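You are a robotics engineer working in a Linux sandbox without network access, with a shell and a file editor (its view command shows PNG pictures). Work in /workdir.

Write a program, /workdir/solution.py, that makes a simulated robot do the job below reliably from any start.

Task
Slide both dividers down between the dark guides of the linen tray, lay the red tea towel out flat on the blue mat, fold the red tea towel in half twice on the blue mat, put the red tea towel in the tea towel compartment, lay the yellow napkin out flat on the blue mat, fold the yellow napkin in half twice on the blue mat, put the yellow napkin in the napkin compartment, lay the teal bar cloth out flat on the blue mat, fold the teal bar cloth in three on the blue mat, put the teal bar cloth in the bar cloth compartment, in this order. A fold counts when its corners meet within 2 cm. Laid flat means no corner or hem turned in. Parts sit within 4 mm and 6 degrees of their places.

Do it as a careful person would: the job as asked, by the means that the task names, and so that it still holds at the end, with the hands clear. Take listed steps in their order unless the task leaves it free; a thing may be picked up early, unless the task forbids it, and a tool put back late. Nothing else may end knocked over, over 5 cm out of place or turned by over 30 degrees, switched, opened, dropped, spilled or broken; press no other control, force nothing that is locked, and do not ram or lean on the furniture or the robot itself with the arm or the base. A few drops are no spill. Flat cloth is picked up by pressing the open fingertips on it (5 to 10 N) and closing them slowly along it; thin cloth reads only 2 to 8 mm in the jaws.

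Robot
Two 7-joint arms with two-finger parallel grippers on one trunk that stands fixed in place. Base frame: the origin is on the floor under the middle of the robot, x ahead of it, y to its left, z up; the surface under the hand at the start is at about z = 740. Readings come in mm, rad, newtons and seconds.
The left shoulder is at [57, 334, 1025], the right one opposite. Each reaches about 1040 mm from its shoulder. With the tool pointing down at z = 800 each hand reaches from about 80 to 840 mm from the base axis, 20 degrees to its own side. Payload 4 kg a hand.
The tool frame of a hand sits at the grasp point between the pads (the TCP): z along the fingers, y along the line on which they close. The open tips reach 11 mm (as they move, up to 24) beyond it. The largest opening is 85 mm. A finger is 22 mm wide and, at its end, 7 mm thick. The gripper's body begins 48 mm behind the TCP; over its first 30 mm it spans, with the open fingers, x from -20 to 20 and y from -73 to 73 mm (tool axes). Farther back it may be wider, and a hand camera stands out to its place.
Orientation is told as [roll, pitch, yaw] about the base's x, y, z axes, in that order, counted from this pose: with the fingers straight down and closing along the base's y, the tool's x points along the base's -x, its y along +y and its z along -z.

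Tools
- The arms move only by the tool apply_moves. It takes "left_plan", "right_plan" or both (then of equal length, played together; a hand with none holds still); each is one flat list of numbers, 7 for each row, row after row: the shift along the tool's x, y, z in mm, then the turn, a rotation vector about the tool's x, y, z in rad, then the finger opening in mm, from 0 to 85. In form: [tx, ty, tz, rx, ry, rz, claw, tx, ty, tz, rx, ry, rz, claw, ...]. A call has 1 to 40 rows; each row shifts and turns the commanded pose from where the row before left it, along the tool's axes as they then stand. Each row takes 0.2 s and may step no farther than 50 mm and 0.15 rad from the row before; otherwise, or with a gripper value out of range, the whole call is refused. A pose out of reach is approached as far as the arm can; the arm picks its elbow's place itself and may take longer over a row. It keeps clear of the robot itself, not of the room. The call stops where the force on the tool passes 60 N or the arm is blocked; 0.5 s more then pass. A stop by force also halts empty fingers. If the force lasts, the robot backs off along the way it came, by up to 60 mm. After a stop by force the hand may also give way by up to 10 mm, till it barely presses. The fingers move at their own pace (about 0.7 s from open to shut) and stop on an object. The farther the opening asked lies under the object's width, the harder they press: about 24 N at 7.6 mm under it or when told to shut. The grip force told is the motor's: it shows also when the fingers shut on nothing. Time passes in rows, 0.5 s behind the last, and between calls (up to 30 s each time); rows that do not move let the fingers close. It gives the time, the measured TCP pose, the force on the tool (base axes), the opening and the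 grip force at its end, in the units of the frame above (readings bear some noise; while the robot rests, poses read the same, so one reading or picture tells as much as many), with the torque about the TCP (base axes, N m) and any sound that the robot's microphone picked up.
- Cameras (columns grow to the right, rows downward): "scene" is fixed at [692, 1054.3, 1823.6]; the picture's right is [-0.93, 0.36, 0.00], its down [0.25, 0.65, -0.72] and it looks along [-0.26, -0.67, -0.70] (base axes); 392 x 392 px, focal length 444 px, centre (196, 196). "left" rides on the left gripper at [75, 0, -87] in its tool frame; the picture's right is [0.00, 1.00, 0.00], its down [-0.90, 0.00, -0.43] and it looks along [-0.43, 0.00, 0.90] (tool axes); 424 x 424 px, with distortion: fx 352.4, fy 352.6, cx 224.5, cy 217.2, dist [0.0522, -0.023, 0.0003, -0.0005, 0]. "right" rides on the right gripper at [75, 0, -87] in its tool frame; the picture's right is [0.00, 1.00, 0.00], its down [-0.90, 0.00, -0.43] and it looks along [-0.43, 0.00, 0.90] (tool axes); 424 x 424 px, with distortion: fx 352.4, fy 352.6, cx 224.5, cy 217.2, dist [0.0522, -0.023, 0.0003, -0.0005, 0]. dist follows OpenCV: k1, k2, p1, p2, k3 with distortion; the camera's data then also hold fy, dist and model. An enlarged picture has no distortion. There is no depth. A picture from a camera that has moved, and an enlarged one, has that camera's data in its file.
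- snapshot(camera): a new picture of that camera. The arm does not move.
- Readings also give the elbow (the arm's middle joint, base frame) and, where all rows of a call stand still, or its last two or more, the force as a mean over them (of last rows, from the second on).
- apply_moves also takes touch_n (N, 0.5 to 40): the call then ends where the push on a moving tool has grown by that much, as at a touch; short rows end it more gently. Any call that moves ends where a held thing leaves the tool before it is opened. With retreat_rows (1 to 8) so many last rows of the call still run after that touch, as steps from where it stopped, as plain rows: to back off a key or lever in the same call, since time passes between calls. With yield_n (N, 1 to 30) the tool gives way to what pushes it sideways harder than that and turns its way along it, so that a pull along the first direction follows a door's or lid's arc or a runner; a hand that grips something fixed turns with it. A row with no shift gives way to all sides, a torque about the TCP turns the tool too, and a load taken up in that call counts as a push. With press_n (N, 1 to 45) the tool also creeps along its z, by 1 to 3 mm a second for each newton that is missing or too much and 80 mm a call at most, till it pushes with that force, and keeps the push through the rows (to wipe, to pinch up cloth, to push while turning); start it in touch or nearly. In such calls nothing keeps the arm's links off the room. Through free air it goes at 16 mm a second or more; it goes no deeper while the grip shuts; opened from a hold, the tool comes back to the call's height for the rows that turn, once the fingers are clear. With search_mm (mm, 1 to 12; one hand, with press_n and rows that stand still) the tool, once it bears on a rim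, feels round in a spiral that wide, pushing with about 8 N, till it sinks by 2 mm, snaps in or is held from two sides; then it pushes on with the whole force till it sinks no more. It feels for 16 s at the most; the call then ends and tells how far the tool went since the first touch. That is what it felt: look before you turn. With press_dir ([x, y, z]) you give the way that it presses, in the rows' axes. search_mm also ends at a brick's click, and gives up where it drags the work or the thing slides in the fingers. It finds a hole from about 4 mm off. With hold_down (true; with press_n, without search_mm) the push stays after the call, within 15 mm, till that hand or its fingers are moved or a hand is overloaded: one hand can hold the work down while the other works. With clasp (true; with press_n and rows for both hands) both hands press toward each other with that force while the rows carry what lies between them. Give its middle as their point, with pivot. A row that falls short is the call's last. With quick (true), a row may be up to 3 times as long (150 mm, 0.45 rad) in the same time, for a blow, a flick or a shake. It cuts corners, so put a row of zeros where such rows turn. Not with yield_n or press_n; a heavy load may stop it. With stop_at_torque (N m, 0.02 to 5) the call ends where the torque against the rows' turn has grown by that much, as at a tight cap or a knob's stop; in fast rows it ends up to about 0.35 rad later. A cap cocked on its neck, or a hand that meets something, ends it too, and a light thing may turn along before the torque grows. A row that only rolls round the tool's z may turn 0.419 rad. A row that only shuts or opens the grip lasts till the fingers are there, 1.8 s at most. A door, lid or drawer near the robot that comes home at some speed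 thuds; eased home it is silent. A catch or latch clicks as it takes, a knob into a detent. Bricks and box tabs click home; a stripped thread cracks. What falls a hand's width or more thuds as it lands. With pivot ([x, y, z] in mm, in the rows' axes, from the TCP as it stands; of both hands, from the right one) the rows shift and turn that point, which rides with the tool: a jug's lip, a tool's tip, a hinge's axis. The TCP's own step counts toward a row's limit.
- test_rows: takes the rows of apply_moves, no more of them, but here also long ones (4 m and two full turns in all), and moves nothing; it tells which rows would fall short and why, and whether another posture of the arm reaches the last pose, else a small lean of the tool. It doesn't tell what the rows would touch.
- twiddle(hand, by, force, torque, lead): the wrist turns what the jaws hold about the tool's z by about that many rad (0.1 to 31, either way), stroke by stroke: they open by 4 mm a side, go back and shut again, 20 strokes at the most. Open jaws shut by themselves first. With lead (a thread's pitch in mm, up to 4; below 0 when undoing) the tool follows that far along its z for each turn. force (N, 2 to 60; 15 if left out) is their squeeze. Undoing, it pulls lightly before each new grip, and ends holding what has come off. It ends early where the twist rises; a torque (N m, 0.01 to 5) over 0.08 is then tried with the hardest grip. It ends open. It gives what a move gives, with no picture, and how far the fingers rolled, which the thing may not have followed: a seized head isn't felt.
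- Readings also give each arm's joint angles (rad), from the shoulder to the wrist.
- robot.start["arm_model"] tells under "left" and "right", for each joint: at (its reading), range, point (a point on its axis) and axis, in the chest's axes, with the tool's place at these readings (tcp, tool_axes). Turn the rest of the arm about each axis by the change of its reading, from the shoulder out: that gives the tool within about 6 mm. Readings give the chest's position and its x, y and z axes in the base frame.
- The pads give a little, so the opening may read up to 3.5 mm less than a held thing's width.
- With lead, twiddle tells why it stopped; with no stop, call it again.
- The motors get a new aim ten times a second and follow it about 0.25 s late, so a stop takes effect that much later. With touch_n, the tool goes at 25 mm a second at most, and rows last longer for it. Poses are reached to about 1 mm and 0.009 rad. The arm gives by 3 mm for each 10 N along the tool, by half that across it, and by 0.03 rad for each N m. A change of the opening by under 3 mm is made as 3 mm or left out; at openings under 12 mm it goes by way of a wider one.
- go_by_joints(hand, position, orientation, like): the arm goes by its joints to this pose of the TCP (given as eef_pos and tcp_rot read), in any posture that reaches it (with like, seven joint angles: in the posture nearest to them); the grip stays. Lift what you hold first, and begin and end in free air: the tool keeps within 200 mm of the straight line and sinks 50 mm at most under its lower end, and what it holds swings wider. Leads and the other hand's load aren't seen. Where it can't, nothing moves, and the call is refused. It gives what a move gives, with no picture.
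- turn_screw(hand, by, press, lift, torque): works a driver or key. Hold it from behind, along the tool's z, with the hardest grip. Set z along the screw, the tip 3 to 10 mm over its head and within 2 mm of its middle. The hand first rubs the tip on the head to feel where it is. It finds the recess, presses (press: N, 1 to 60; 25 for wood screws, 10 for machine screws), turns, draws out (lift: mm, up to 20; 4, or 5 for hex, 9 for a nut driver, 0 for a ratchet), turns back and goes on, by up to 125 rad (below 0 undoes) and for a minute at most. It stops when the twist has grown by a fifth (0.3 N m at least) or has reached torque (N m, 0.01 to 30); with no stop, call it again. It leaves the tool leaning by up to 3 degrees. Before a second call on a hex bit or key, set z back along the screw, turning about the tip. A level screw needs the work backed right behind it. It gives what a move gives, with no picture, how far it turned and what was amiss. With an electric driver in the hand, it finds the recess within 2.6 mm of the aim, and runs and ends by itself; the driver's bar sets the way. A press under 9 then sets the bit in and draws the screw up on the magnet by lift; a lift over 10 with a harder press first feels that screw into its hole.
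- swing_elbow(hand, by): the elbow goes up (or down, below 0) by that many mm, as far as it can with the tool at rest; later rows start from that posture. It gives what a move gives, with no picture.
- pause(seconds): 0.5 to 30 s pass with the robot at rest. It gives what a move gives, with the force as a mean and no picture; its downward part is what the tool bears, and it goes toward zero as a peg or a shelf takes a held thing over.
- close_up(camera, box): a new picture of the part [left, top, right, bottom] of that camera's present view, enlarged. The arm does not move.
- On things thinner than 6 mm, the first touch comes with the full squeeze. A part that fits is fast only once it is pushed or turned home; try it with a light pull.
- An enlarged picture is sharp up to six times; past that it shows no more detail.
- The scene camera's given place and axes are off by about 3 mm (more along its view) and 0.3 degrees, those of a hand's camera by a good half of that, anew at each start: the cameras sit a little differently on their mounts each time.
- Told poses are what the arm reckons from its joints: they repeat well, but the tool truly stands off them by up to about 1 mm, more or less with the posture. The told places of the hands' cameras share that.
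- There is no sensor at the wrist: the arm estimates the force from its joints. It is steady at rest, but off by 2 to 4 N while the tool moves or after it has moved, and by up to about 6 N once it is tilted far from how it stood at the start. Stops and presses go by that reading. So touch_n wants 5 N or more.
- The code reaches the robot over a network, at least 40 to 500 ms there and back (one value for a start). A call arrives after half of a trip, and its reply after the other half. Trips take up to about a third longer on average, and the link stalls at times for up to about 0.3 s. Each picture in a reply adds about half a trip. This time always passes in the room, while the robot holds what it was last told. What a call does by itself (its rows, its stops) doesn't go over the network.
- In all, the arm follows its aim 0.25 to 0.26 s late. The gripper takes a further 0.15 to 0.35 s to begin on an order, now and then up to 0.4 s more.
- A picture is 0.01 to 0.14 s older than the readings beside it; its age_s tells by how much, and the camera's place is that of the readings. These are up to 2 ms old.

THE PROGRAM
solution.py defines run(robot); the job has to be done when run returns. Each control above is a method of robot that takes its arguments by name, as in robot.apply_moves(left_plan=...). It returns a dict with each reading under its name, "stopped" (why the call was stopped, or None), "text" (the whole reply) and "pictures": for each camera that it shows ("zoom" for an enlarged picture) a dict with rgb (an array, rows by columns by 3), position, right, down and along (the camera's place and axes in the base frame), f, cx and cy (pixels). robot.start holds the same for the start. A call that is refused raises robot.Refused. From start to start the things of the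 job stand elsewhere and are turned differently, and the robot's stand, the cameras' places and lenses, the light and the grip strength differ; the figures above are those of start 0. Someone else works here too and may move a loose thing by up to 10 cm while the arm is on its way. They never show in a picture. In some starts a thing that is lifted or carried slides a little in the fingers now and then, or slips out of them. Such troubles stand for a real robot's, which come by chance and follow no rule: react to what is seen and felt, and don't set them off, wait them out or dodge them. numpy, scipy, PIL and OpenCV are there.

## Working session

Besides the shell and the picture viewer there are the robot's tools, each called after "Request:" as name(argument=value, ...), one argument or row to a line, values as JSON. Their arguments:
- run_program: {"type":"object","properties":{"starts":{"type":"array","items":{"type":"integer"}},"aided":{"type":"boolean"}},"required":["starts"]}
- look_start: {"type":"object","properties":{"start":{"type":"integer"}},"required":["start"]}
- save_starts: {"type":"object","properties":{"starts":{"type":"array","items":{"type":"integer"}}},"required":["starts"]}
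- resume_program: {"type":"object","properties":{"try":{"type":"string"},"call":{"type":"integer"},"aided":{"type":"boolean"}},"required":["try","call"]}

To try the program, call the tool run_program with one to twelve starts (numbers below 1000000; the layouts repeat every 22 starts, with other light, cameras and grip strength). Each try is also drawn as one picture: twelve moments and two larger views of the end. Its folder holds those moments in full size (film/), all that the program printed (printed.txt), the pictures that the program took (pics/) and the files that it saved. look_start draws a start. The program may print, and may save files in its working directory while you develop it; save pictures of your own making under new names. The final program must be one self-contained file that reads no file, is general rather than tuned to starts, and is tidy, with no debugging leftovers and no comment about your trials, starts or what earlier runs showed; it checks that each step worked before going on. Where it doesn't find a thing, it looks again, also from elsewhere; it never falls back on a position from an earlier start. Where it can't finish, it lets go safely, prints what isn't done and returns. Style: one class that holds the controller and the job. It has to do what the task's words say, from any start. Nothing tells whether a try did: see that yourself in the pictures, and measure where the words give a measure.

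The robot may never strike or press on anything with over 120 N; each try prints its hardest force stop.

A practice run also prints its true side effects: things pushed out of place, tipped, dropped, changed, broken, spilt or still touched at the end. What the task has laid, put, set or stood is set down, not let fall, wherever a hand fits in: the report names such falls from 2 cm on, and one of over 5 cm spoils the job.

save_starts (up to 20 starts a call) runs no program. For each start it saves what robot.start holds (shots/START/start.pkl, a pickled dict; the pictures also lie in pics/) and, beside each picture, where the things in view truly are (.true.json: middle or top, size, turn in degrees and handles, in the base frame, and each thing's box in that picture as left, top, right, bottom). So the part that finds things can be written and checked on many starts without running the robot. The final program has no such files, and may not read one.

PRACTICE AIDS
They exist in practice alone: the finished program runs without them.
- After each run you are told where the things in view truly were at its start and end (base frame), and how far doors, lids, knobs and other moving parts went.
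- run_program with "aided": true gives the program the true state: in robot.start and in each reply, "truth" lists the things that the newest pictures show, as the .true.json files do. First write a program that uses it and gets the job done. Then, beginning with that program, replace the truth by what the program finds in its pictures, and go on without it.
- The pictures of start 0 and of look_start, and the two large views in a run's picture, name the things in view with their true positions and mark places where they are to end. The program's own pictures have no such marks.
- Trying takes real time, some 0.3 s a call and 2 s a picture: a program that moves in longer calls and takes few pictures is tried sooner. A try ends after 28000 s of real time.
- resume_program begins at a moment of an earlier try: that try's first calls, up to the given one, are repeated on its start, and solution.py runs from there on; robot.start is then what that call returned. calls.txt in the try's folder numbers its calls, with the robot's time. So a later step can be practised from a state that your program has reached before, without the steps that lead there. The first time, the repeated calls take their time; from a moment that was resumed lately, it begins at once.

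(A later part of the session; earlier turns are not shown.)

```bash
cd /workdir; cat dev/p1_head.py dev/p2_core.py
```

```text
"""Fit the dividers into the linen tray, then spread, fold and put away three cloths.

Lengths are in mm and angles in rad, in the base frame.  A pose is the vector
[x, y, z, yaw, lean_x, lean_y]: the place of the shut fingertips, the turn about the vertical
(not wrapped, as the wrist cannot pass its stop) and the way in which the wrist leans over.
"""
import itertools

import cv2
import numpy as np
from scipy import ndimage, optimize
from scipy.spatial.transform import Rotation

HANDS = ("left", "right")
SIDE = {"left": 1, "right": -1}
OTHER = {"left": "right", "right": "left"}
SHOULDER = {"left": np.array([58., 334., 1025.]), "right": np.array([58., -334., 1025.])}
UPPER_ARM, FOREARM, HAND = 421.0, 314.0, 334.0
REACH = (270.0, 715.0)      # shoulder to wrist, with a margin
TIP = 24.5                  # shut fingertips beyond the TCP
DOWN = np.diag([-1., 1., -1.])
AHEAD, LEFTWARD = np.eye(2)
OUTWARD = 1.5 * np.pi       # yaw (times SIDE) with the camera on the hand's own side
# Balls that cover a hand: x, y, z from the fingertips along the tool's axes, and the radius.
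HAND_BALLS = np.array([[0, 24, -10, 14], [0, -24, -10, 14], [0, 36, -50, 20], [0, -36, -50, 20], [0, 40, -85, 28],
                       [0, -40, -85, 28], [0, 0, -120, 55], [62, 0, -130, 35], [40, 20, -190, 38], [40, -20, -190, 38],
                       [0, 0, -190, 52], [0, 0, -255, 50], [0, 0, -HAND, 55]], float)
ARM_RADII = np.r_[HAND_BALLS[:, 3], [55.] * 4]

MAT_SIZE = np.array([360., 480.])
MAT_TINT = np.array([-0.27, 0.245])
TRAY = np.array([493., 296., 48.])
DIVIDER = np.array([277., 6., 40.])
SLOTS = (60.5, -120.5)      # along the tray, from its middle
CLOTHS = {
    "red": dict(name="red tea towel", size=(412., 273.), compartment=151.),
    "yellow": dict(name="yellow napkin", size=(275., 275.), compartment=-30.),
    "teal": dict(name="teal bar cloth", size=(247., 247.), compartment=-181.),
}


class Stuck(Exception):
    """A step could not be done."""


# ---------------------------------------------------------------------- geometry

def unit(v):
    v = np.asarray(v, float)
    return v / max(np.linalg.norm(v), 1e-9)


def cross(a, b):
    return a[..., 0] * b[..., 1] - a[..., 1] * b[..., 0]


def normal(v):
    return np.array([-v[1], v[0]])


def heading(angle):
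    return np.array([np.cos(angle), np.sin(angle)])


def bearing(v):
    return np.arctan2(v[1], v[0])


def wrapped(angle, period=2 * np.pi):
    return (angle + period / 2) % period - period / 2


def pose_at(xy, z, yaw, lean=(0., 0.)):
    return np.array([xy[0], xy[1], z, yaw, lean[0], lean[1]], float)


def at_height(pose, z):
    return pose_at(pose, z, pose[3], pose[4:])


def shifted(pose, by):
    return pose + np.r_[by, np.zeros(6 - len(by))]


def axes_of(pose):
    c, s = np.cos(pose[3]), np.sin(pose[3])
    return cv2.Rodrigues(np.array([-pose[5], pose[4], 0.]))[0] @ np.array([[-c, -s, 0], [-s, c, 0], [0, 0, -1.]])


def wrist_of(hand, pose):
    """The wrist's place as seen from the shoulder."""
    return pose[:3] - HAND * axes_of(pose)[:, 2] - SHOULDER[hand]


def wrist_room(hand, pose):
    """How far the hand may still turn before the last joint meets its stop."""
    turn = SIDE[hand] * (pose[3] - bearing(wrist_of(hand, pose)))
    return min(turn, 2 * np.pi - turn)


def yaws_across(hand, xy, across):
    """The yaws at which a hand's fingers close along a direction, the one with most room first."""
    middle = bearing(np.asarray(xy) - SHOULDER[hand][:2]) + SIDE[hand] * np.pi
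    best = middle + wrapped(bearing(across) - np.pi / 2 - middle, np.pi)
    return best, best - np.copysign(np.pi, best - middle)


def arm_of(hand, pose):
    """The middles of the balls that cover an arm, and by how many mm the pose overtaxes it."""
    axes = axes_of(pose)
    balls = pose[:3] + HAND_BALLS[:, :3] @ axes.T
    span = np.linalg.norm(balls[-1] - SHOULDER[hand])
    toward = (balls[-1] - SHOULDER[hand]) / span
    along = min((span ** 2 + UPPER_ARM ** 2 - FOREARM ** 2) / (2 * span), UPPER_ARM)
    elbow = SHOULDER[hand] + along * toward + np.sqrt(UPPER_ARM ** 2 - along ** 2) * unit([0, 0, 1] - toward[2] * toward)
    bend = np.arccos(np.clip(unit(balls[-1] - elbow) @ axes[:, 2], -1, 1))
    forearm = balls[-1] + np.outer([0.25, 0.5, 0.75, 1], elbow - balls[-1])
    return np.vstack([balls, forearm]), [REACH[0] - span, span - REACH[1], 200 * (bend - 1.92)]


def gap_between(first, second):
    return (np.linalg.norm(first[:, None] - second, axis=2) - ARM_RADII[:, None] - ARM_RADII).min()


def faults(poses, gap=12.0):
    """By how many mm poses are out of reach, or bring the two arms too close together."""
    arms = [arm_of(hand, pose) for hand, pose in poses.items()]
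    excess = [value for _, strains in arms for value in strains]
    if len(arms) == 2:
        excess.append(gap - gap_between(arms[0][0], arms[1][0]))
    return np.maximum(excess, 0)


def tip_rise(opening):
    """How far the fingertips draw back as they open."""
    return 57 * (1 - np.sqrt(1 - (opening / 114 - 0.1) ** 2))


def eased(poses, rocking=1.0):
    """The poses, leaning as little as frees them of faults, and the cost of it (inf if nothing does).

    `rocking` weighs a lean that lifts one fingertip above the other."""
    def leaning(x):
        return {hand: pose + np.r_[0, 0, 0, 0, a * heading(pose[3]) + b / rocking * normal(heading(pose[3]))]
                for (hand, pose), (a, b) in zip(poses.items(), x.reshape(-1, 2))}

    x = np.zeros(2 * len(poses))
    if faults(poses).max() > 0:
        x = optimize.least_squares(lambda x: np.r_[x, faults(leaning(x)) / 2], x, max_nfev=25, xtol=1e-3, ftol=1e-3).x
    leant = leaning(x)
    room = min(wrist_room(hand, pose) for hand, pose in leant.items())
    if faults(leant).max() > 4 or room < 0.05 or np.abs(x).max() > (0.42 if rocking > 10 else 0.9):
        return leant, np.inf
    return leant, x @ x + max(0, 0.4 - room)


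def eased_way(stations):
    """Ease each (poses, rocking) of a way; gives the poses and the summed cost."""
    way, total = [], 0.0
    for poses, rocking in stations:
        poses, cost = eased(poses, rocking)
        way.append(poses)
        total += cost * (4 if rocking > 10 else 1)
        if total == np.inf:
            break
    return way, total


def best_way(drafts, tries=4):
    """Of drafts (stations, price), the eased way that costs least, and its cost."""
    rough = [price + sum(faults(poses).sum() for poses, _ in stations[::2] + stations[-1:]) / 400 for stations, price in drafts]
    best = None, np.inf
    for index in np.argsort(rough):
        stations, price = drafts[index]
        if tries and price < best[1] - 0.05 and min(wrist_room(h, p) for poses, _ in stations for h, p in poses.items()) > 0:
            way, cost = eased_way(stations)
            best = min(best, (way, cost + price), key=lambda option: option[1])
            tries -= 1
    return best


# ---------------------------------------------------------------------- pictures

def project(pic, points):
    """Pixels of points in the base frame."""
    d = np.asarray(points, float) - pic["position"]
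    depth = np.maximum(d @ pic["along"], 1.0)
    x, y = d @ pic["right"] / depth, d @ pic["down"] / depth
    if "dist" in pic:
        k1, k2, p1, p2, k3 = pic["dist"]
        r2 = np.minimum(x * x + y * y, 1.5)
        gain = 1 + r2 * (k1 + r2 * (k2 + r2 * k3))
        x, y = x * gain + 2 * p1 * x * y + p2 * (r2 + 2 * x * x), y * gain + p1 * (r2 + 2 * y * y) + 2 * p2 * x * y
    return np.stack([pic["cx"] + pic["f"] * x, pic["cy"] + pic.get("fy", pic["f"]) * y], -1)


def sample(pic, xy, z):
    """Tint and brightness at a 2-D array of places on a level, and where these are in view."""
    pixels = project(pic, np.dstack([xy, np.broadcast_to(z, xy.shape[:2])])).astype(np.float32) - 0.5
    seen = cv2.remap(pic["clear"], pixels, None, cv2.INTER_NEAREST) > 0
    return cv2.remap(pic["tint"], pixels, None, cv2.INTER_LINEAR), seen


def grid(middle, half, step=1.0):
    spans = [m + np.arange(-h, h, step) for m, h in zip(middle, np.broadcast_to(half, 2))]
    return np.dstack(np.meshgrid(*spans, indexing="ij"))


def tint_of(rgb):
    """Log red/green and log blue/green, counted from the table's grey, and log brightness."""
    level = np.log(cv2.GaussianBlur(rgb.astype(np.float32), (0, 0), 0.7) + 4)
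    tint = level[..., [0, 2]] - level[..., 1:2]
    lit = tint[level[..., 1] > np.log(35)]
    grey = np.array([0.07, -0.06])
    for spread in (0.13, 0.06, 0.04):
        near = np.concatenate([t[np.abs(t - grey).max(1) < spread] for t in (lit, lit - MAT_TINT)])
        if len(near) > 500:
            grey = np.median(near, 0)
    return np.dstack([tint - grey, level[..., 1]]).astype(np.float32)


def colour_masks(tint, colour):
    """Where a colour may be, and where it surely is."""
    red, blue = tint[..., 0], tint[..., 1]
    if colour == "blue":
        near = np.abs(tint[..., :2] - MAT_TINT).max(-1)
        return near < 0.12, near < 0.05
    if colour == "bamboo":
        maybe = (blue < -0.22) & (red < -0.85 * blue) & (red > -0.33 * blue)
        return maybe, maybe & (blue > -0.7)
    if colour == "teal":
        return (red < -0.2) & (blue < 0.02 - 0.25 * red) & (blue > -0.2), (red < -0.45) & (np.abs(blue) < 0.15)
    if colour == "yellow":
        return (blue < -0.2) & (red > 0.02) & (red < -0.75 * blue), (blue < -0.8) & (red < -0.4 * blue) & (red > 0)
    maybe = (blue > -0.16 - 0.15 * red) & (blue < -0.045 + 0.35 * np.maximum(red - 0.03, 0)) & (red > -0.02)
    return maybe, (red > 0.6) & (blue > -0.25)


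def distance_to(mask):
    return cv2.distanceTransform((~mask).astype(np.uint8), cv2.DIST_L2, 5)


def main_part(mask, votes):
    """The joined part of a mask that holds most of the votes, with its holes filled."""
    labels, count = ndimage.label(mask)
    return ndimage.binary_fill_holes(labels == 1 + np.bincount(labels[votes], minlength=count + 2)[1:].argmax())


def patch_of(pic, colour, places, z):
    """The main patch of a colour on a grid of places (None without one), and the grid's seen part."""
    tint, seen = sample(pic, places, z)
    maybe, sure = colour_masks(tint, colour)
    step = np.linalg.norm(places[1, 0] - places[0, 0])
    kernel = np.ones((3, 3), np.uint8)
    sure &= seen
    maybe &= seen & (distance_to(sure) * step < 24)
    maybe = cv2.morphologyEx(cv2.morphologyEx(maybe.astype(np.uint8), cv2.MORPH_OPEN, kernel), cv2.MORPH_CLOSE, kernel)
    patch = main_part(maybe, sure)
    return (patch if (patch & sure).sum() * step ** 2 > 300 else None), seen


def outline_of(mask, places):
    """A patch's outline, anticlockwise, at steps of 1 mm."""
    contour = max(cv2.findContours(mask.astype(np.uint8), cv2.RETR_EXTERNAL, cv2.CHAIN_APPROX_NONE)[0], key=len)[:, 0]
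    points = ndimage.gaussian_filter1d(places[contour[:, 1], contour[:, 0]], 1.0, axis=0, mode="wrap")
    if cross(points, np.roll(points, -1, 0)).sum() < 0:
        points = points[::-1]
    points = np.vstack([points, points[:1]])
    run = np.r_[0, np.cumsum(np.linalg.norm(np.diff(points, axis=0), axis=1))]
    steps = np.arange(0, run[-1], 1.0)
    return np.c_[np.interp(steps, run, points[:, 0]), np.interp(steps, run, points[:, 1])]


def corners_of(outline):
    """The outline's pointed places, each with its angle and the smooth runs that leave it."""
    count = len(outline)
    before, after = outline - np.roll(outline, 10, 0), np.roll(outline, -10, 0) - outline
    turn = np.arctan2(cross(before, after), (before * after).sum(1))
    corners = []
    for index in np.flatnonzero((turn > 0.6) & (turn == ndimage.maximum_filter1d(turn, 21, mode="wrap"))):
        lines, runs = [], []
        for way in (1, -1):
            edge = outline[(index + way * np.arange(max(40, min(400, count // 2)))) % count]
            middle = edge[4:22].mean(0)
            along = np.linalg.svd(edge[4:22] - middle)[2][0]
            lines.append((middle, along * np.sign(along @ (edge[21] - edge[4]))))
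            course = np.unwrap(bearing((edge[14:] - edge[4:-10]).T))
            kinks = np.flatnonzero((np.abs(course[10:] - course[:-10]) > 0.4) | (np.abs(course[10:] - course[5]) > 0.6))
            runs.append(kinks[0] + 19 if len(kinks) else len(edge))
        (first, ahead), (second, back) = lines
        angle = np.arctan2(cross(ahead, back), ahead @ back)
        if not 0.3 < angle < 2.6:
            continue
        tip = first + ahead * cross(second - first, back) / cross(ahead, back)
        gap = np.linalg.norm(outline[(index + np.arange(-6, 7)) % count] - tip, axis=1).min()
        corners.append(dict(index=index, tip=tip if gap < 4 else outline[index], angle=angle, gap=gap,
                            inward=unit(ahead + back), runs=runs, height=None))
    return corners


def lifted(pic, xy, z, height):
    """The place at another height on the line of sight to a place."""
    eye = pic["position"]
    return eye[:2] + (xy - eye[:2]) * (eye[2] - height) / (eye[2] - z)


def quad_of(outline):
    """The four corners, anticlockwise, of the straight-sided figure that fits an outline, and the worst misfit."""
    quad = cv2.boxPoints(cv2.minAreaRect(outline.astype(np.float32))).astype(float)
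    if cross(quad[1] - quad[0], quad[2] - quad[1]) < 0:
        quad = quad[::-1]
    for _ in range(2):
        sides = np.roll(quad, -1, 0) - quad
        off = np.array([cross(unit(side), outline - start) for start, side in zip(quad, sides)])
        lines = []
        for k in range(4):
            points = outline[np.abs(off).argmin(0) == k]
            if len(points) < 10:
                return quad, np.inf
            lines.append(cv2.fitLine(points.astype(np.float32), cv2.DIST_L1, 0, 0.01, 0.01).ravel().astype(float))
        quad = np.array([a[2:] + a[:2] * cross(b[2:] - a[2:], b[:2]) / cross(a[:2], b[:2])
                         for a, b in zip(np.roll(lines, 1, 0), lines)])
    return quad, np.abs(off).min(0).max()


# A box is the vector [x, y, z, yaw, pitch, roll].  A view is a camera's place, a level, and the
# points on that level behind the outline of what the camera sees of bamboo.

def box_axes(box):
    return Rotation.from_euler("ZYX", box[3:]).as_matrix()


def box_corners(box, size):
    return box[:3] + np.array(list(itertools.product((-0.5, 0.5), repeat=3))) * size @ box_axes(box).T


def footprint(box, size):
    return cv2.convexHull(box_corners(box, size)[:, :2].astype(np.float32))[:, 0].astype(float)


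def off_box(views, box, size):
    """How far each point of the views lies outside a box's outline."""
    corners, distances = box_corners(box, size), []
    for eye, z, points in views:
        shadow = eye[:2] + (corners[:, :2] - eye[:2]) * (eye[2] - z) / (eye[2] - corners[:, 2:])
        hull = shadow[cv2.convexHull(shadow.astype(np.float32), returnPoints=False)[:, 0]]
        out = -normal((np.roll(hull, -1, 0) - hull).T)
        out /= np.linalg.norm(out, axis=0)
        distances.append((points @ out - (hull * out.T).sum(1)).max(1))
< truncated lines 350-406 >
...d: self.pose(hand) for hand in hands}

    def force(self, hand):
        return np.array(self.reading.get(hand + "_mean force", self.reading[hand + "_force"]))

    def width(self, hand):
        return self.reading[hand + "_gripper_width"]

    def play(self, path, grips=None, **options):
        """Play a list of poses for one or both hands, one row each.  True if it was played to its end."""
        for first in range(0, len(path), 40):
            plans = {}
            for hand in path[0]:
                rows, last = [], self.pose(hand)
                for number, poses in enumerate(path[first:first + 40], first):
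                    axes, then = axes_of(last), axes_of(poses[hand])
                    shift = poses[hand][:3] - TIP * then[:, 2] - last[:3] + TIP * axes[:, 2]
                    if grips is not None:
                        self.grip[hand] = np.broadcast_to(grips, len(path))[number]
                    rows += [*axes.T @ shift, *Rotation.from_matrix(axes.T @ then).as_rotvec(), self.grip[hand]]
                    last = poses[hand]
                plans[hand + "_plan"] = [float(value) for value in rows]
            self.reading = self.robot.apply_moves(**plans, **options)
            if self.reading["stopped"] or "out of reach" in self.reading["text"]:
                return False
        return True

    def path_through(self, stations, step=44.0):
        """Evenly paced rows from where the hands are, straight from station to station."""
        path = [self.poses(stations[0])]
        for station in stations:
            last = path[-1]
            changes = [station[hand] - last[hand] for hand in station]
            count = int(np.ceil(max(max(np.linalg.norm(c[:3]) / step, np.linalg.norm(c[3:]) / 0.135, 1) for c in changes)))
            path += [{hand: last[hand] + (station[hand] - last[hand]) * (k + 1) / count for hand in station} for k in range(count)]
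        return path[1:]

    def move(self, *stations, grip=None, step=44.0, **options):
        return self.play(self.path_through(stations, step), grip, **options)

    def nudge(self, hands, by, **options):
        return self.move({hand: shifted(self.pose(hand), by) for hand in hands}, **options)

    def set_fingers(self, hands, *openings, **options):
        self.play([self.poses(hands)] * len(openings), openings, **options)

    def rest_pose(self, hand):
        return pose_at((400, SIDE[hand] * 400 + SIDE[hand] * max(0, SIDE[hand] * self.mat[1])), self.level + 300, SIDE[hand] * OUTWARD)

    def route(self, goals):
        """Rows to the goals, clear of the table's things and of each other; a hand with no goal makes way."""
        safe = self.level + 95
        now = self.poses()
        rest = {hand: self.rest_pose(hand) for hand in HANDS}
        raised = {hand: at_height(pose, max(pose[2], safe)) for hand, pose in now.items()}

        def parted(poses):
            apart = 30 * unit(poses["left"][:2] - poses["right"][:2]) + [0, 110]
            return {hand: shifted(pose, SIDE[hand] * apart) for hand, pose in poses.items()}

        options = []
        for end in [dict(raised, **goals), dict(rest, **goals)] if len(goals) == 1 else [goals]:
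            over = {hand: at_height(pose, max(pose[2], safe)) for hand, pose in end.items()}
            for detour in ([], [parted(raised)], [parted(over)], [parted(raised), parted(over)], [parted(raised), rest, parted(over)]):
                stations = [raised] + detour + [over, end]
                kept = [s for s, last in zip(stations, [now] + stations) if max(np.abs(s[h] - last[h]).max() for h in HANDS) > 0.01]
                path = self.path_through(kept or [now])
                excess = np.array([faults(poses, 45) for poses in path])
                risk = (excess[:, -1] ** 2).sum() / 150 + np.maximum(excess[:, :-1] - 15, 0).sum() / 30
                options.append((risk + len(path), path))
                if risk < 1:
                    break
        return min(options, key=lambda option: option[0])[1]

    def travel(self, goals, grip=None):
        """Take the hands to their goals, by way of their rest poses if need be.  True once they are there."""
        for again in (False, True):
            if again:
                self.nudge(HANDS, [0, 0, 20])
                for hand in HANDS:
                    self.move({hand: shifted(self.pose(hand), [0, SIDE[hand] * 120])})
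                self.move({hand: self.rest_pose(hand) for hand in HANDS})
            path = self.route(goals)
            if not self.play(path, grip) and not self.reading["stopped"]:
                self.move(path[-1], grip=grip)
            if all(np.linalg.norm(self.pose(hand)[:3] - goal[:3]) < 5 for hand, goal in goals.items()):
                return True
        return False

    def take_posture(self, hand):
        """Bring an arm to its own side, elbow up, with the wrist well clear of its stops."""
        pose = self.rest_pose(hand)
        self.reading = self.robot.go_by_joints(hand=hand, position=(pose[:3] + [0, 0, TIP]).tolist(),
                                               orientation=[0., 0., wrapped(pose[3])], like=[-0.2, 0.2, 0., 1.55, 0., 1.4, -1.57])

    # ------------------------------------------------------------------ seeing

    def develop(self, pic, camera):
        """A picture with its tints, its part that no finger hides, and its camera's true place."""
        pic = dict(pic, camera=camera, tint=tint_of(pic["rgb"]), clear=np.ones(pic["rgb"].shape[:2], np.uint8))
        pic["clear"][[0, -1]] = pic["clear"][:, [0, -1]] = 0
        if camera in HANDS:
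            pose = self.pose(camera)
            for way in (1, -1):
                pad = self.width(camera) / 2 - 2
                finger = [(x, way * y, z) for x in (-14, 14) for y, z in ((pad, 0), (pad + 16, 0), (pad, -45), (pad + 45, -50))]
                pixels = project(pic, pose[:3] + np.array(finger) @ axes_of(pose).T)
                cv2.fillConvexPoly(pic["clear"], cv2.convexHull(np.round(pixels).astype(np.int32)), 0)
            pic = self.remounted(pic, self.mount[camera])
        return pic

    @staticmethod
    def remounted(pic, error):
        axes = np.array([pic["right"], pic["down"], pic["along"]]).T
        right, down, along = (axes @ Rotation.from_rotvec(error[3:] / 1000).as_matrix()).T
        return dict(pic, position=pic["position"] + axes @ error[:3], right=right, down=down, along=along)

    def picture(self, camera):
        return self.develop(self.robot.snapshot(camera=camera)["pictures"][camera], camera)

    def view_poses(self, hands, middle, apart=130.0, height=330.0):
        """Poses high over a place, from which each camera looks in from its hand's own side."""
        return eased({hand: pose_at(middle + [0, SIDE[hand] * apart], self.level + height, SIDE[hand] * OUTWARD) for hand in hands})[0]

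    def mat_rim(self, pic, reach):
        """Points of the mat's rim in a picture, as lines of sight in the camera's axes, and their sides."""
        sights, sides = [], []
        across = np.arange(-reach, reach + 0.1, 0.25)
        for side in range(4):
            out = heading(self.mat_turn + side * np.pi / 2)
            depth, length = MAT_SIZE[side % 2] / 2, MAT_SIZE[1 - side % 2] / 2
            feet = self.mat + depth * out + np.arange(10 - length, length - 9, 8)[:, None] * normal(out)
            tint, seen = sample(pic, feet[:, None] + across[:, None] * out, self.level)
            blue = tint[..., :2] @ MAT_TINT / (MAT_TINT @ MAT_TINT)
            odd = np.abs(cross(tint[..., :2], unit(MAT_TINT))).max(1)
            inner, outer = blue[:, :8].mean(1), blue[:, -8:].mean(1)
            good = seen.all(1) & (np.abs(inner - 1) < 0.2) & (np.abs(outer) < 0.2) & (odd < 0.08)
            share = (blue > (inner * 0.55 + outer * 0.45)[:, None]).mean(1)
            rim = feet[good] + (2 * share[good, None] - 1) * reach * out
            rays = np.c_[rim, np.full(len(rim), self.level)] - pic["position"]
            sights.append(rays @ np.array([pic["right"], pic["down"], pic["along"]]).T)
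            sides += [side] * len(rim)
        return np.vstack(sights), np.array(sides, int)

    def fit_mat(self, pics):
        """Fit the mat's place, and how each hand's camera sits on its mount, to the mat's rim."""
        for reach in (14, 5):
            rims = [self.mat_rim(self.remounted(pic, self.mount[pic["camera"]]), reach) for pic in pics]

            def misfit(x):
                errors = [x[3:4] / 3, x[4:] / np.tile([0.5] * 3 + [0.8] * 3, 2)]
                for pic, (sights, sides) in zip(pics, rims):
                    cam = self.remounted(pic, x[4:].reshape(2, 6)[HANDS.index(pic["camera"])])
                    rays = sights @ np.array([cam["right"], cam["down"], cam["along"]])
                    out = heading(x[2] / 1000 + sides * np.pi / 2).T
                    from_outside = out @ (cam["position"][:2] - x[:2]) > MAT_SIZE[sides % 2] / 2
                    drop = self.level - 2 * from_outside - cam["position"][2]
                    points = cam["position"][:2] + rays[:, :2] * (drop / rays[:, 2])[:, None]
                    blur = x[3] * drop / 400
                    errors.append((((points - x[:2]) * out).sum(1) - MAT_SIZE[sides % 2] / 2 - blur) / 1.5)
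                return np.concatenate(errors)

            if len(set(np.concatenate([sides for _, sides in rims]))) < 3:
                return False
            guess = np.r_[self.mat, self.mat_turn * 1000, 0, self.mount["left"], self.mount["right"]]
            x = optimize.least_squares(misfit, guess, loss="soft_l1").x
            self.mat, self.mat_turn = x[:2], x[2] / 1000
            self.mount = dict(zip(HANDS, x[4:].reshape(2, 6)))
        return True

    def feel_level(self):
        """Learn the mat's height by setting both hands' fingertips on it."""
        poses = {hand: pose_at(self.mat + [0, SIDE[hand] * 90], self.level + 25, SIDE[hand] * OUTWARD) for hand in HANDS}
        self.travel(poses, 20)
        self.set_fingers(HANDS, *[20] * 14, press_n=8)
        pressed = [self.pose(hand)[2] for hand in HANDS if self.force(hand)[2] > 5]
        if pressed:
            self.level = min(pressed) + 0.5

    def find_mat(self):
        """Find the mat, and use its rim to learn how the hands' cameras really sit."""
        places = grid((500, 0), (400, 800), 2.0)
        pics = [self.picture(camera) for camera in ("scene",) + HANDS]
        for _ in range(4):
            patches = [patch_of(pic, "blue", places, self.level)[0] for pic in pics]
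            blue = np.any([np.zeros(places.shape[:2], bool)] + [p for p in patches if p is not None], 0)
            if blue.any():
                middle, size, turn = cv2.minAreaRect(places[blue].astype(np.float32))
                self.mat, self.mat_turn = np.array(middle), wrapped(np.radians(turn), np.pi / 2)
                if np.abs(np.sort(size) - MAT_SIZE).max() < 25:
                    break
            self.travel(self.view_poses(HANDS, self.mat))
            pics = [self.picture(hand) for hand in HANDS]
        else:
            raise Stuck("the blue mat is not to be seen")
        self.feel_level()
        pics = []
        for x, y, height, yaw in ((130, 215, 105, 1.5), (40, 130, 285, 1.0), (-110, 225, 105, 0.5), (-40, 170, 285, 1.5)):
            poses = {hand: pose_at(self.mat + [x, SIDE[hand] * y], self.level + height, SIDE[hand] * yaw * np.pi) for hand in HANDS}
            self.travel(eased(poses)[0], 85)
            pics += [self.picture(hand) for hand in HANDS]
        if not self.fit_mat(pics):
            raise Stuck("the rim of the blue mat is not to be seen")

    def on_mat(self, points, margin=0.0):
        along = heading(self.mat_turn)
        return (np.abs((points - self.mat) @ np.c_[along, normal(along)]) < MAT_SIZE / 2 + margin).all(-1)

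    def shape_in(self, pics, colour, middle):
        """A cloth's outline and corners where all the pictures agree on it, or None."""
        places = grid(middle, 300)
        views = [(pic, *patch_of(pic, colour, places, self.level + 2)) for pic in pics]
        views = [view for view in views if view[1] is not None]
        if not views:
            return None
        seen = np.any([seen for _, _, seen in views], 0)
        mask = seen & np.all([patch | ~ndimage.binary_erosion(seen, iterations=3) for _, patch, seen in views], 0)
        mask &= np.any([patch for _, patch, _ in views], 0)
        if mask.sum() < 1000:
            return None
        mask = main_part(mask, mask)
        seen[[0, -1]] = seen[:, [0, -1]] = False
        outline = outline_of(mask, places)
        shape = dict(outline=outline, corners=corners_of(outline), area=mask.sum(), middle=places[mask].mean(0),
                     whole=not (mask & ndimage.binary_dilation(~seen, iterations=4)).any())
        if len(views) == 2:
            self.gauge_heights(shape["corners"], [(pic, corners_of(outline_of(patch, places))) for pic, patch, _ in views])
        return shape

    def gauge_heights(self, corners, views):
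        """Give a height to each corner that both views show."""
        heights = np.arange(-4, 45, 0.5)
        for corner in corners:
            rays = []
            for pic, twins in views:
                twins = [t for t in twins if t["inward"] @ corner["inward"] > 0.7 and np.linalg.norm(t["tip"] - corner["tip"]) < 25]
                if twins:
                    tip = min((t["tip"] for t in twins), key=lambda tip: np.linalg.norm(tip - corner["tip"]))
                    rays.append(lifted(pic, tip, self.level + 2, self.level + heights[:, None]))
            if len(rays) == 2:
                apart = np.linalg.norm(rays[0] - rays[1], axis=1)
                if apart.min() < 5:
                    corner["height"] = heights[apart.argmin()]

    def sightings(self, spotted):
        """Rough places of a thing: by the scene camera, then by looking the table over."""
        places = grid((560, self.mat[1]), (360, 680), 3.0)
        for spot in [None] + list(itertools.product((620, 380), (-60, 330, -400, 120, 560))):
            camera = "scene" if spot is None else HANDS[int(self.mat[1] + spot[1] < 0)]
            if spot is not None:
                self.travel(self.view_poses([camera], np.array([spot[0], self.mat[1] + spot[1]]), 40), 85)
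            mask = spotted(self.picture(camera), places)
            if mask is not None:
                yield places[mask].mean(0)

    def look_at_mat(self, colour):
        """The shape of a cloth that lies on the mat, from both hands' cameras; None if it is not there."""
        middle = self.mat
        for _ in range(2):
            self.travel(self.view_poses(HANDS, middle), 85)
            shape = self.shape_in([self.picture(hand) for hand in HANDS], colour, middle)
            if shape is None or not self.on_mat(shape["middle"]):
                return None
            if shape["whole"]:
                break
            middle = shape["middle"]
        return shape
```

```bash
cd /workdir; sed -n 345,400p dev/p1_head.py; echo ------; sed -n 1,40p dev/p2_core.py; echo -----; cat dev/p4_cloth.py
```

```text
        shadow = eye[:2] + (corners[:, :2] - eye[:2]) * (eye[2] - z) / (eye[2] - corners[:, 2:])
        hull = shadow[cv2.convexHull(shadow.astype(np.float32), returnPoints=False)[:, 0]]
        out = -normal((np.roll(hull, -1, 0) - hull).T)
        out /= np.linalg.norm(out, axis=0)
        distances.append((points @ out - (hull * out.T).sum(1)).max(1))
    return np.concatenate(distances)


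def fit_box(views, box, size, free, scales):
    """The box that fits the views best when its `free` entries may change, with ever less regard for strays."""
    box, units = box.copy(), np.array([1, 1, 1, 0.007, 0.007, 0.05])[free]

    def misfit(x):
        trial = box.copy()
        trial[free] += x * units
        return np.r_[off_box(views, trial, size), 0.05 * x]

    for scale in scales:
        box[free] += units * optimize.least_squares(misfit, np.zeros(len(free)), loss="arctan", f_scale=scale, max_nfev=15, ftol=1e-4).x
    return box


def view_of(pic, mask, seen, places, z):
    contours = cv2.findContours(mask.astype(np.uint8), cv2.RETR_EXTERNAL, cv2.CHAIN_APPROX_NONE)[0]
    columns, rows = np.vstack([np.zeros((0, 1, 2), int), *contours])[::3, 0].T
    inside = ndimage.binary_erosion(seen, iterations=4)[rows, columns]
    return pic["position"], z, places[rows[inside], columns[inside]]


def without(views, dropped):
    parts = np.split(dropped, np.cumsum([len(points) for _, _, points in views])[:-1])
    return [(eye, z, points[~part]) for (eye, z, points), part in zip(views, parts)]


------
class LinenJob:
    def __init__(self, robot):
        self.robot = robot
        self.reading = robot.start
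        self.grip = {hand: 85.0 for hand in HANDS}
        self.mount = {hand: np.zeros(6) for hand in HANDS}
        self.mat = np.array([440., 0.])
        self.mat_turn = 0.0
        self.level = 742.0
        self.tray = None
        self.obstacles = []
        self.pinched = []
        self.random = np.random.default_rng(0)

    # ------------------------------------------------------------------ moving

    def pose(self, hand):
        axes = Rotation.from_euler("xyz", self.reading[hand + "_tcp_rot"]).as_matrix() @ DOWN
        up = -axes[:, 2]
        pose = pose_at(self.reading[hand + "_eef_pos"], 0, 0, unit(up[:2]) * np.arctan2(np.hypot(*up[:2]), up[2]))
        pose[:3] = self.reading[hand + "_eef_pos"] - TIP * up
        closing = DOWN @ axes_of(pose).T @ axes[:, 1]
        by_joint = bearing(wrist_of(hand, pose)) + SIDE[hand] * (np.pi - self.reading[hand + "_joint angles"][6])
        pose[3] = by_joint + wrapped(bearing(closing) - np.pi / 2 - by_joint)
        return pose

    def poses(self, hands=HANDS):
        return {hand: self.pose(hand) for hand in hands}

    def force(self, hand):
        return np.array(self.reading.get(hand + "_mean force", self.reading[hand + "_force"]))

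    def width(self, hand):
        return self.reading[hand + "_gripper_width"]

    def play(self, path, grips=None, **options):
        """Play a list of poses for one or both hands, one row each.  True if it was played to its end."""
        for first in range(0, len(path), 40):
            plans = {}
            for hand in path[0]:
-----
    # ------------------------------------------------------------------ handling cloth

    def work_fingers(self, hands, widths, draws, force):
        """Press the fingertips on the cloth and take them through the widths.

        A hand with a way in `draws` moves so that its finger on that side stays in its place."""
        for _ in range(3):
            now, first = self.poses(hands), min(self.width(hand) for hand in hands)
            path = [{hand: shifted(now[hand], [*draws.get(hand, np.zeros(2)) * (first - width) / 2, tip_rise(first) - tip_rise(width)])
                     for hand in hands} for width in widths]
            downward = {"press_dir": (-axes_of(*now.values())[2]).tolist()} if len(now) == 1 else {}
            if self.play(path, widths, press_n=force, **downward):
                return
            reached = min(self.width(hand) for hand in hands)
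            widths = [reached] * 3 + [width for width in widths[:-1] if (width - reached) * (widths[-1] - reached) > 0] + widths[-1:]

    def pinch(self, poses, opening, draws={}, lift=(0, 0, 30)):
        """Pinch the cloth at the given poses and raise it a little.  True if every hand has it."""
        def at(height):
            return {hand: at_height(pose, self.level + height + 11 * np.sin(np.linalg.norm(pose[4:])) - tip_rise(opening))
                    for hand, pose in poses.items()}

        if not self.travel(eased(at(65), 20)[0], opening) or not self.move(at(32)):
            return False
        self.move(at(7), step=5, touch_n=7)
        if any(self.pose(hand)[2] > pose[2] and self.force(hand)[2] > 4 for hand, pose in at(16).items()):
            return False
        self.work_fingers(poses, [opening] * 5 + [*np.arange(opening - 5, 12, -5), 0, 0, 0], draws, 10)
        self.nudge(poses, lift)
        return self.holds(poses)

    def unpinch(self, hands, opening, draws={}):
        """Undo a pinch: smooth its pleat out on the mat, and rise."""
        self.work_fingers(hands, [0] * 4 + [*np.arange(14, opening - 3, 7), opening, opening, opening], draws, 6)
        self.nudge(hands, [0, 0, 60], step=30)

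    def holds(self, hands):
        return all(self.width(hand) > 0.6 for hand in hands)

    def let_go(self, hands, opening=36.0):
        self.set_fingers(hands, opening)
        self.nudge(hands, [0, 0, 60], step=30)

    def give_up_hold(self, hands):
        """Trail whatever the hands still hold down on the mat, and let go."""
        empty = [hand for hand in hands if not self.holds([hand])]
        for hand in empty:
            self.let_go([hand])
        held = self.poses([hand for hand in hands if hand not in empty])
        if held:
            middle, height = np.split(np.mean([pose[:3] for pose in held.values()], 0) - [0, 0, self.level], [2])
            toward = unit(self.mat - middle) * min(height[0] - 15, np.linalg.norm(self.mat - middle) + 100) * (height[0] > 70)
            lowered = {hand: at_height(shifted(pose, toward), self.level + 15) for hand, pose in held.items()}
            self.move(eased(lowered)[0], step=30)
            self.let_go(held)

    def plan_drag(self, hand, spot, across, colour):
        """A way to pinch one spot, let the cloth hang from it and trail it out along the mat, with its cost."""
        length = np.hypot(*CLOTHS[colour]["size"]) - 30
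        end = self.mat + [10, -SIDE[hand] * min(length / 2, 205)]
        top = end + [0, SIDE[hand] * (length + 20)]
        drafts = []
        for yaw in yaws_across(hand, spot, across):
            stations = [(pose_at(spot, self.level, yaw), 20), (pose_at(spot, self.level + 60, yaw), 20),
                        (pose_at((3 * spot + top) / 4, self.level + 0.7 * length, yaw), 1),
                        (pose_at(top, self.level + length + 10, SIDE[hand] * np.pi), 1),
                        (pose_at((top + end) / 2, self.level + length / 2 + 10, SIDE[hand] * np.pi), 1),
                        (pose_at(end, self.level + 10, SIDE[hand] * np.pi), 1.5)]
            drafts.append(([({hand: pose}, rocking) for pose, rocking in stations], 0))
        return best_way(drafts)

    def drag_out(self, way, opening):
        hands, self.pinched = list(way[0]), []
        self.travel({OTHER[hands[0]]: self.rest_pose(OTHER[hands[0]])})
        if self.pinch(way[0], opening) and self.move(*way[2:4]) and self.move(*way[4:], step=38):
            self.let_go(hands)
            return True
        self.give_up_hold(hands)
        return False

    def landings(self, width, depth, strict):
        """The ways to trail a cloth of this width and depth down on the mat: (way, end, price)."""
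        found = []
        for side in range(4):
            trail = heading(self.mat_turn + side * np.pi / 2)
            length, breadth = MAT_SIZE[side % 2], MAT_SIZE[1 - side % 2]
            room = np.maximum(np.roll([length - depth, breadth - width], side) / 2 - 30, 0)
            middle = self.mat + np.clip([420, 0] - self.mat, -room, room)
            overhang = max(depth - length + 20, 0) + max(width - breadth + 20, 0)
            price = overhang / (10 if strict else 80) + 0.15 * (side % 2)
            found.append((trail, middle + trail * (min(depth, length - 20) / 2 - 22), price))
        return found

    def plan_lay(self, holds, inward, span, landings, profile, face=1):
        """A way to lift a cloth by two holds, keep them `span` apart and trail it down, with its cost.

        A hold is a spot and the direction in which the fingers close.  The cloth lies toward `inward`.
        The profile gives the way down as (distance to go, height, lean)."""
        drafts = []
        for (left, right), (trail, end, price) in itertools.product((holds, holds[::-1]), landings):
            line, centre = left[0] - right[0], (left[0] + right[0]) / 2
            outward = -face * np.sign(cross(line, inward)) * normal(line)
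            turn = wrapped(bearing(trail) - bearing(outward))
            top, height = end - profile[0][0] * trail, profile[0][1]
            keys = [(centre, 0, 0, np.linalg.norm(line), 0, 20), (centre, 60, 0, span - 3, 0, 4),
                    ((2 * centre + top) / 3, max(height * 0.6, 80), 0.25, span - 3, 0, 1),
                    ((centre + 2 * top) / 3, height * 0.9, 0.65, span - 3, 0, 1), (top, height, 1, span - 3, 0, 1)]
            keys += [(end - back * trail, z, 1, span, lean, 1 if back else 8) for back, z, lean in profile]
            for yaws in itertools.product(yaws_across("left", *left), yaws_across("right", *right)):
                stations = [({hand: pose_at(middle + SIDE[hand] * apart / 2 * heading(bearing(line) + turn * share),
                                            self.level + z, yaw + turn * share, lean * trail)
                              for hand, yaw in zip(HANDS, yaws)}, rocking) for middle, z, share, apart, lean, rocking in keys]
                drafts.append((stations, price + 0.1 * abs(turn)))
        return best_way(drafts)

    @staticmethod
    def draws_of(poses):
        """For each of two hands, the way along its fingers' line toward the other, as far as it points there."""
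        ways = {}
        for hand, pose in poses.items():
            closing = normal(heading(pose[3]))
            ways[hand] = closing * (closing @ unit(poses[OTHER[hand]][:2] - pose[:2]))
        return ways

    def line_of_hands(self):
        return self.pose("left")[:2] - self.pose("right")[:2]

    def tension(self):
        return (self.force("right") - self.force("left"))[:2] @ unit(self.line_of_hands()) / 2

    def stretch(self, longest):
        """Part the hands till the cloth between them is just taut; gives by how much they have parted."""
        line = self.line_of_hands()
        for _ in range(3):
            room = longest - np.linalg.norm(self.line_of_hands())
            parted = {hand: shifted(self.pose(hand), SIDE[hand] * room / 2 * unit(line)) for hand in HANDS}
            if room < 5 or self.move(parted, step=5, touch_n=5) or self.tension() > 1.8 or not self.holds(HANDS):
                break
        return self.line_of_hands() - line - (1.5 * np.clip(self.tension(), 0, 14) + 2) * unit(line)

    def lay_by_two(self, way, opening, longest=None):
        """Follow a way from plan_lay; with `longest`, the span is found by pulling."""
        if self.pinch(way[0], opening, self.draws_of(way[0])) and self.move(*way[2:6]):
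            if longest:
                more = self.stretch(longest)
                way = way[:5] + [eased({hand: shifted(pose_at(pose, pose[2], pose[3]), SIDE[hand] * more / 2)
                                        for hand, pose in poses.items()}, 2)[0] for poses in way[5:]]
            if self.move(*way[5:], step=34):
                self.unpinch(HANDS, opening + 6, self.draws_of(way[-1]))
                self.pinched = [pose[:2] for pose in way[-1].values()]
                return True
        self.give_up_hold(HANDS)
        return False

    # ------------------------------------------------------------------ spreading

    INSET = 15

    @staticmethod
    def trueness(corner):
        """Log odds that a corner of the outline is one of the cloth's own, lying open."""
        height = 8 if corner["height"] is None else np.clip(corner["height"], 2, 14)
        return (2.2 - 6.9 * max(corner["angle"] - 1.66, 0) - 1.75 * max(1.48 - corner["angle"], 0) + 0.2 * min(corner["gap"], 5)
                - 0.24 * height + 0.6 * np.log(min(min(corner["runs"]), 150) / 50))

    @staticmethod
    def hem_spot(outline, corner, way, distance):
        """The spot for a pinch across the outline at a distance from a corner, and the way inward there."""
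        before, at, after = outline[(corner["index"] + way * (int(distance) + np.array([-6, 0, 6]))) % len(outline)]
        inward = way * normal(unit(after - before))
        return at + 14 * inward, inward

    def corner_spot(self, outline, corner, way):
        return self.hem_spot(outline, corner, way, max(min(self.INSET, corner["runs"][way < 0] - 8), 15 / np.tan(min(corner["angle"], 1.6) / 2)))

    def flat_quad(self, shape, colour, leeway=0.0):
        """The corners of a cloth that lies flat on the mat, else None."""
        quad, misfit = quad_of(shape["outline"])
        sides = np.sort(np.linalg.norm(quad - np.roll(quad, 1, 0), axis=1))
        blunt = max(np.linalg.norm(shape["outline"] - corner, axis=1).min() for corner in quad)
        short = np.repeat(CLOTHS[colour]["size"][::-1], 2) - sides
        flat = shape["whole"] and max(misfit, blunt) < 8 + leeway and np.abs(short).max() < 16 + leeway and self.on_mat(quad, 3).all()
        return quad if flat else None

    def drag_by_edge(self, shape, colour, hands):
        """Trail the cloth out by a spot on its outline, well away from its corners, which would keep a crease."""
        outline = shape["outline"]
        holds = [(self.random.normal(-2.5, 0.5), shape["middle"], heading(angle), 50) for angle in (0, np.pi / 2)]
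        for index in range(0, len(outline), 15):
            spot, inward = self.hem_spot(outline, {"index": index}, 1, 0)
            clearance = min([np.linalg.norm(corner["tip"] - spot) for corner in shape["corners"]] + [60])
            if cv2.pointPolygonTest(outline.astype(np.float32), tuple(map(float, spot + 10 * inward)), True) > 15:
                holds.append((self.random.normal(clearance / 20 - 3, 0.3), spot, inward, 32))
        best = -np.inf, None, None
        for (promise, spot, across, opening), hand in itertools.product(sorted(holds, key=lambda hold: -hold[0]), hands):
            if promise > best[0] and self.is_free(spot):
                way, cost = self.plan_drag(hand, spot, across, colour)
                best = max(best, (promise - 3 * cost, way, opening), key=lambda option: option[0])
        if best[1] is None:
            raise Stuck(f"the {CLOTHS[colour]['name']} is out of reach")
        return self.drag_out(*best[1:])

    def is_free(self, spot):
        """Whether fingers can come down on a spot: on the table, and clear of the tray and the divider rest."""
        return spot[0] > self.mat[0] - MAT_SIZE[0] / 2 - 5 and all(
            cv2.pointPolygonTest(box.astype(np.float32), tuple(map(float, spot)), True) < -28 for box in self.obstacles + [footprint(self.tray, TRAY)])

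    def fetch(self, colour):
        """Bring a cloth from wherever it lies onto the mat."""
        for middle in self.sightings(lambda pic, places: patch_of(pic, colour, places, self.level + 10)[0]):
            hand = "left" if middle[1] > -100 else "right"
            for _ in range(2):
                self.travel(self.view_poses([hand], middle, 10), 85)
                shape = self.shape_in([self.picture(hand)], colour, middle)
                if shape is None or shape["whole"]:
                    break
                middle = shape["middle"]
            if shape is not None:
                return self.drag_by_edge(shape, colour, HANDS if abs(middle[1]) < 100 else [hand])
        raise Stuck(f"the {CLOTHS[colour]['name']} is not to be seen")

    def holds_for(self, shape, colour):
        """Pairs of spots to lay the cloth down by: (promise, spots, inward, span, width, depth, longest)."""
        corners, outline = shape["corners"], shape["outline"]
        long, short = CLOTHS[colour]["size"]
        for corner, way in itertools.product(corners, (1, -1)):
            odds, run = self.trueness(corner), corner["runs"][way < 0]
            ends = [(way * (c["index"] - corner["index"]) % len(outline), c) for c in corners if c is not corner]
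            length, end = min(ends, key=lambda entry: entry[0], default=(0, corner))
            side = min((long, short), key=lambda side: abs(side - length))
            chord = end["tip"] - corner["tip"]
            whole = -22 < length - side < 14 and np.linalg.norm(chord) > length - 25 and run > length - 80
            if whole and min(odds, self.trueness(end)) > -1:
                spots = [self.hem_spot(outline, corner, way, at)[0] for at in (self.INSET, length - self.INSET)]
                span = min(length, side) - 2 * self.INSET
                yield 4 + odds + self.trueness(end), spots, way * normal(chord), span, side, long + short - side, None
            elif run > 85 + self.INSET - 15 and corner["angle"] > 1.1:
                far = min(run - 22, (long if run > short + 10 else short) - 20)
                spots = [self.hem_spot(outline, corner, way, at)[0] for at in (self.INSET, far)]
                depth = max(np.hypot(long + short - side, side - far) for side in (long, short) if side > far)
                yield odds + 2.5 * np.log(far / 70), spots, way * normal(spots[1] - spots[0]), far - self.INSET - 1, far + 100, depth, None
        for first, second in itertools.combinations(corners, 2):
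            line = second["tip"] - first["tip"]
            inward = normal(line) * np.sign(normal(line) @ (shape["middle"] - first["tip"]) + 1e-6)
            spots = [max((self.corner_spot(outline, c, way) for way in (1, -1)), key=lambda spot: abs(spot[1] @ inward))[0] for c in (first, second)]
            apart = np.linalg.norm(spots[0] - spots[1])
            odds = sorted(max(self.trueness(c), -3) for c in (first, second))
            if 100 < apart < long + 10:
                yield 0.5 * odds[1] + 0.7 * odds[0] - 1, spots, inward, apart - 4, 330, 0.85 * np.hypot(long, short), np.hypot(long, short)

    def open_further(self, shape, colour, whim):
        """Lay the cloth down anew by the places that promise most; `whim` lets chance have a say."""
        holds = [(promise + self.random.normal(0, whim) + 0.8 * sum(np.linalg.norm(spot - last) < 25 for spot in spots for last in self.pinched),
                  spots, *rest) for promise, spots, *rest in self.holds_for(shape, colour)]
        best = -1.5, None, None
        for promise, spots, inward, span, width, depth, longest in sorted(holds, key=lambda hold: -hold[0]):
            if promise > best[0] and all(self.is_free(spot) for spot in spots):
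                profile = [(depth + 15, depth + 5, 0), (depth / 2 + 8, depth / 2 + 5, 0), (0, 6, 0)]
                way, cost = self.plan_lay([(spot, inward) for spot in spots], inward, span, self.landings(width, depth, width in CLOTHS[colour]["size"]), profile)
                best = max(best, (promise - cost, way, longest), key=lambda option: option[0])
        if best[1] is None:
            return self.drag_by_edge(shape, colour, HANDS)
        return self.lay_by_two(best[1], 32 if best[2] else 30, best[2])

    def spread(self, colour, tries=16):
        """Lay a cloth out flat on the mat; gives its corners."""
        self.fetch(colour)
        for count in range(tries):
            shape = self.look_at_mat(colour)
            if shape is None:
                self.fetch(colour)
                continue
            quad = self.flat_quad(shape, colour, np.clip(count - 3, 0, 6))
            if quad is not None:
                return quad
            self.open_further(shape, colour, 0.3 + 0.1 * count)
        raise Stuck(f"the {CLOTHS[colour]['name']} does not lie flat")
```

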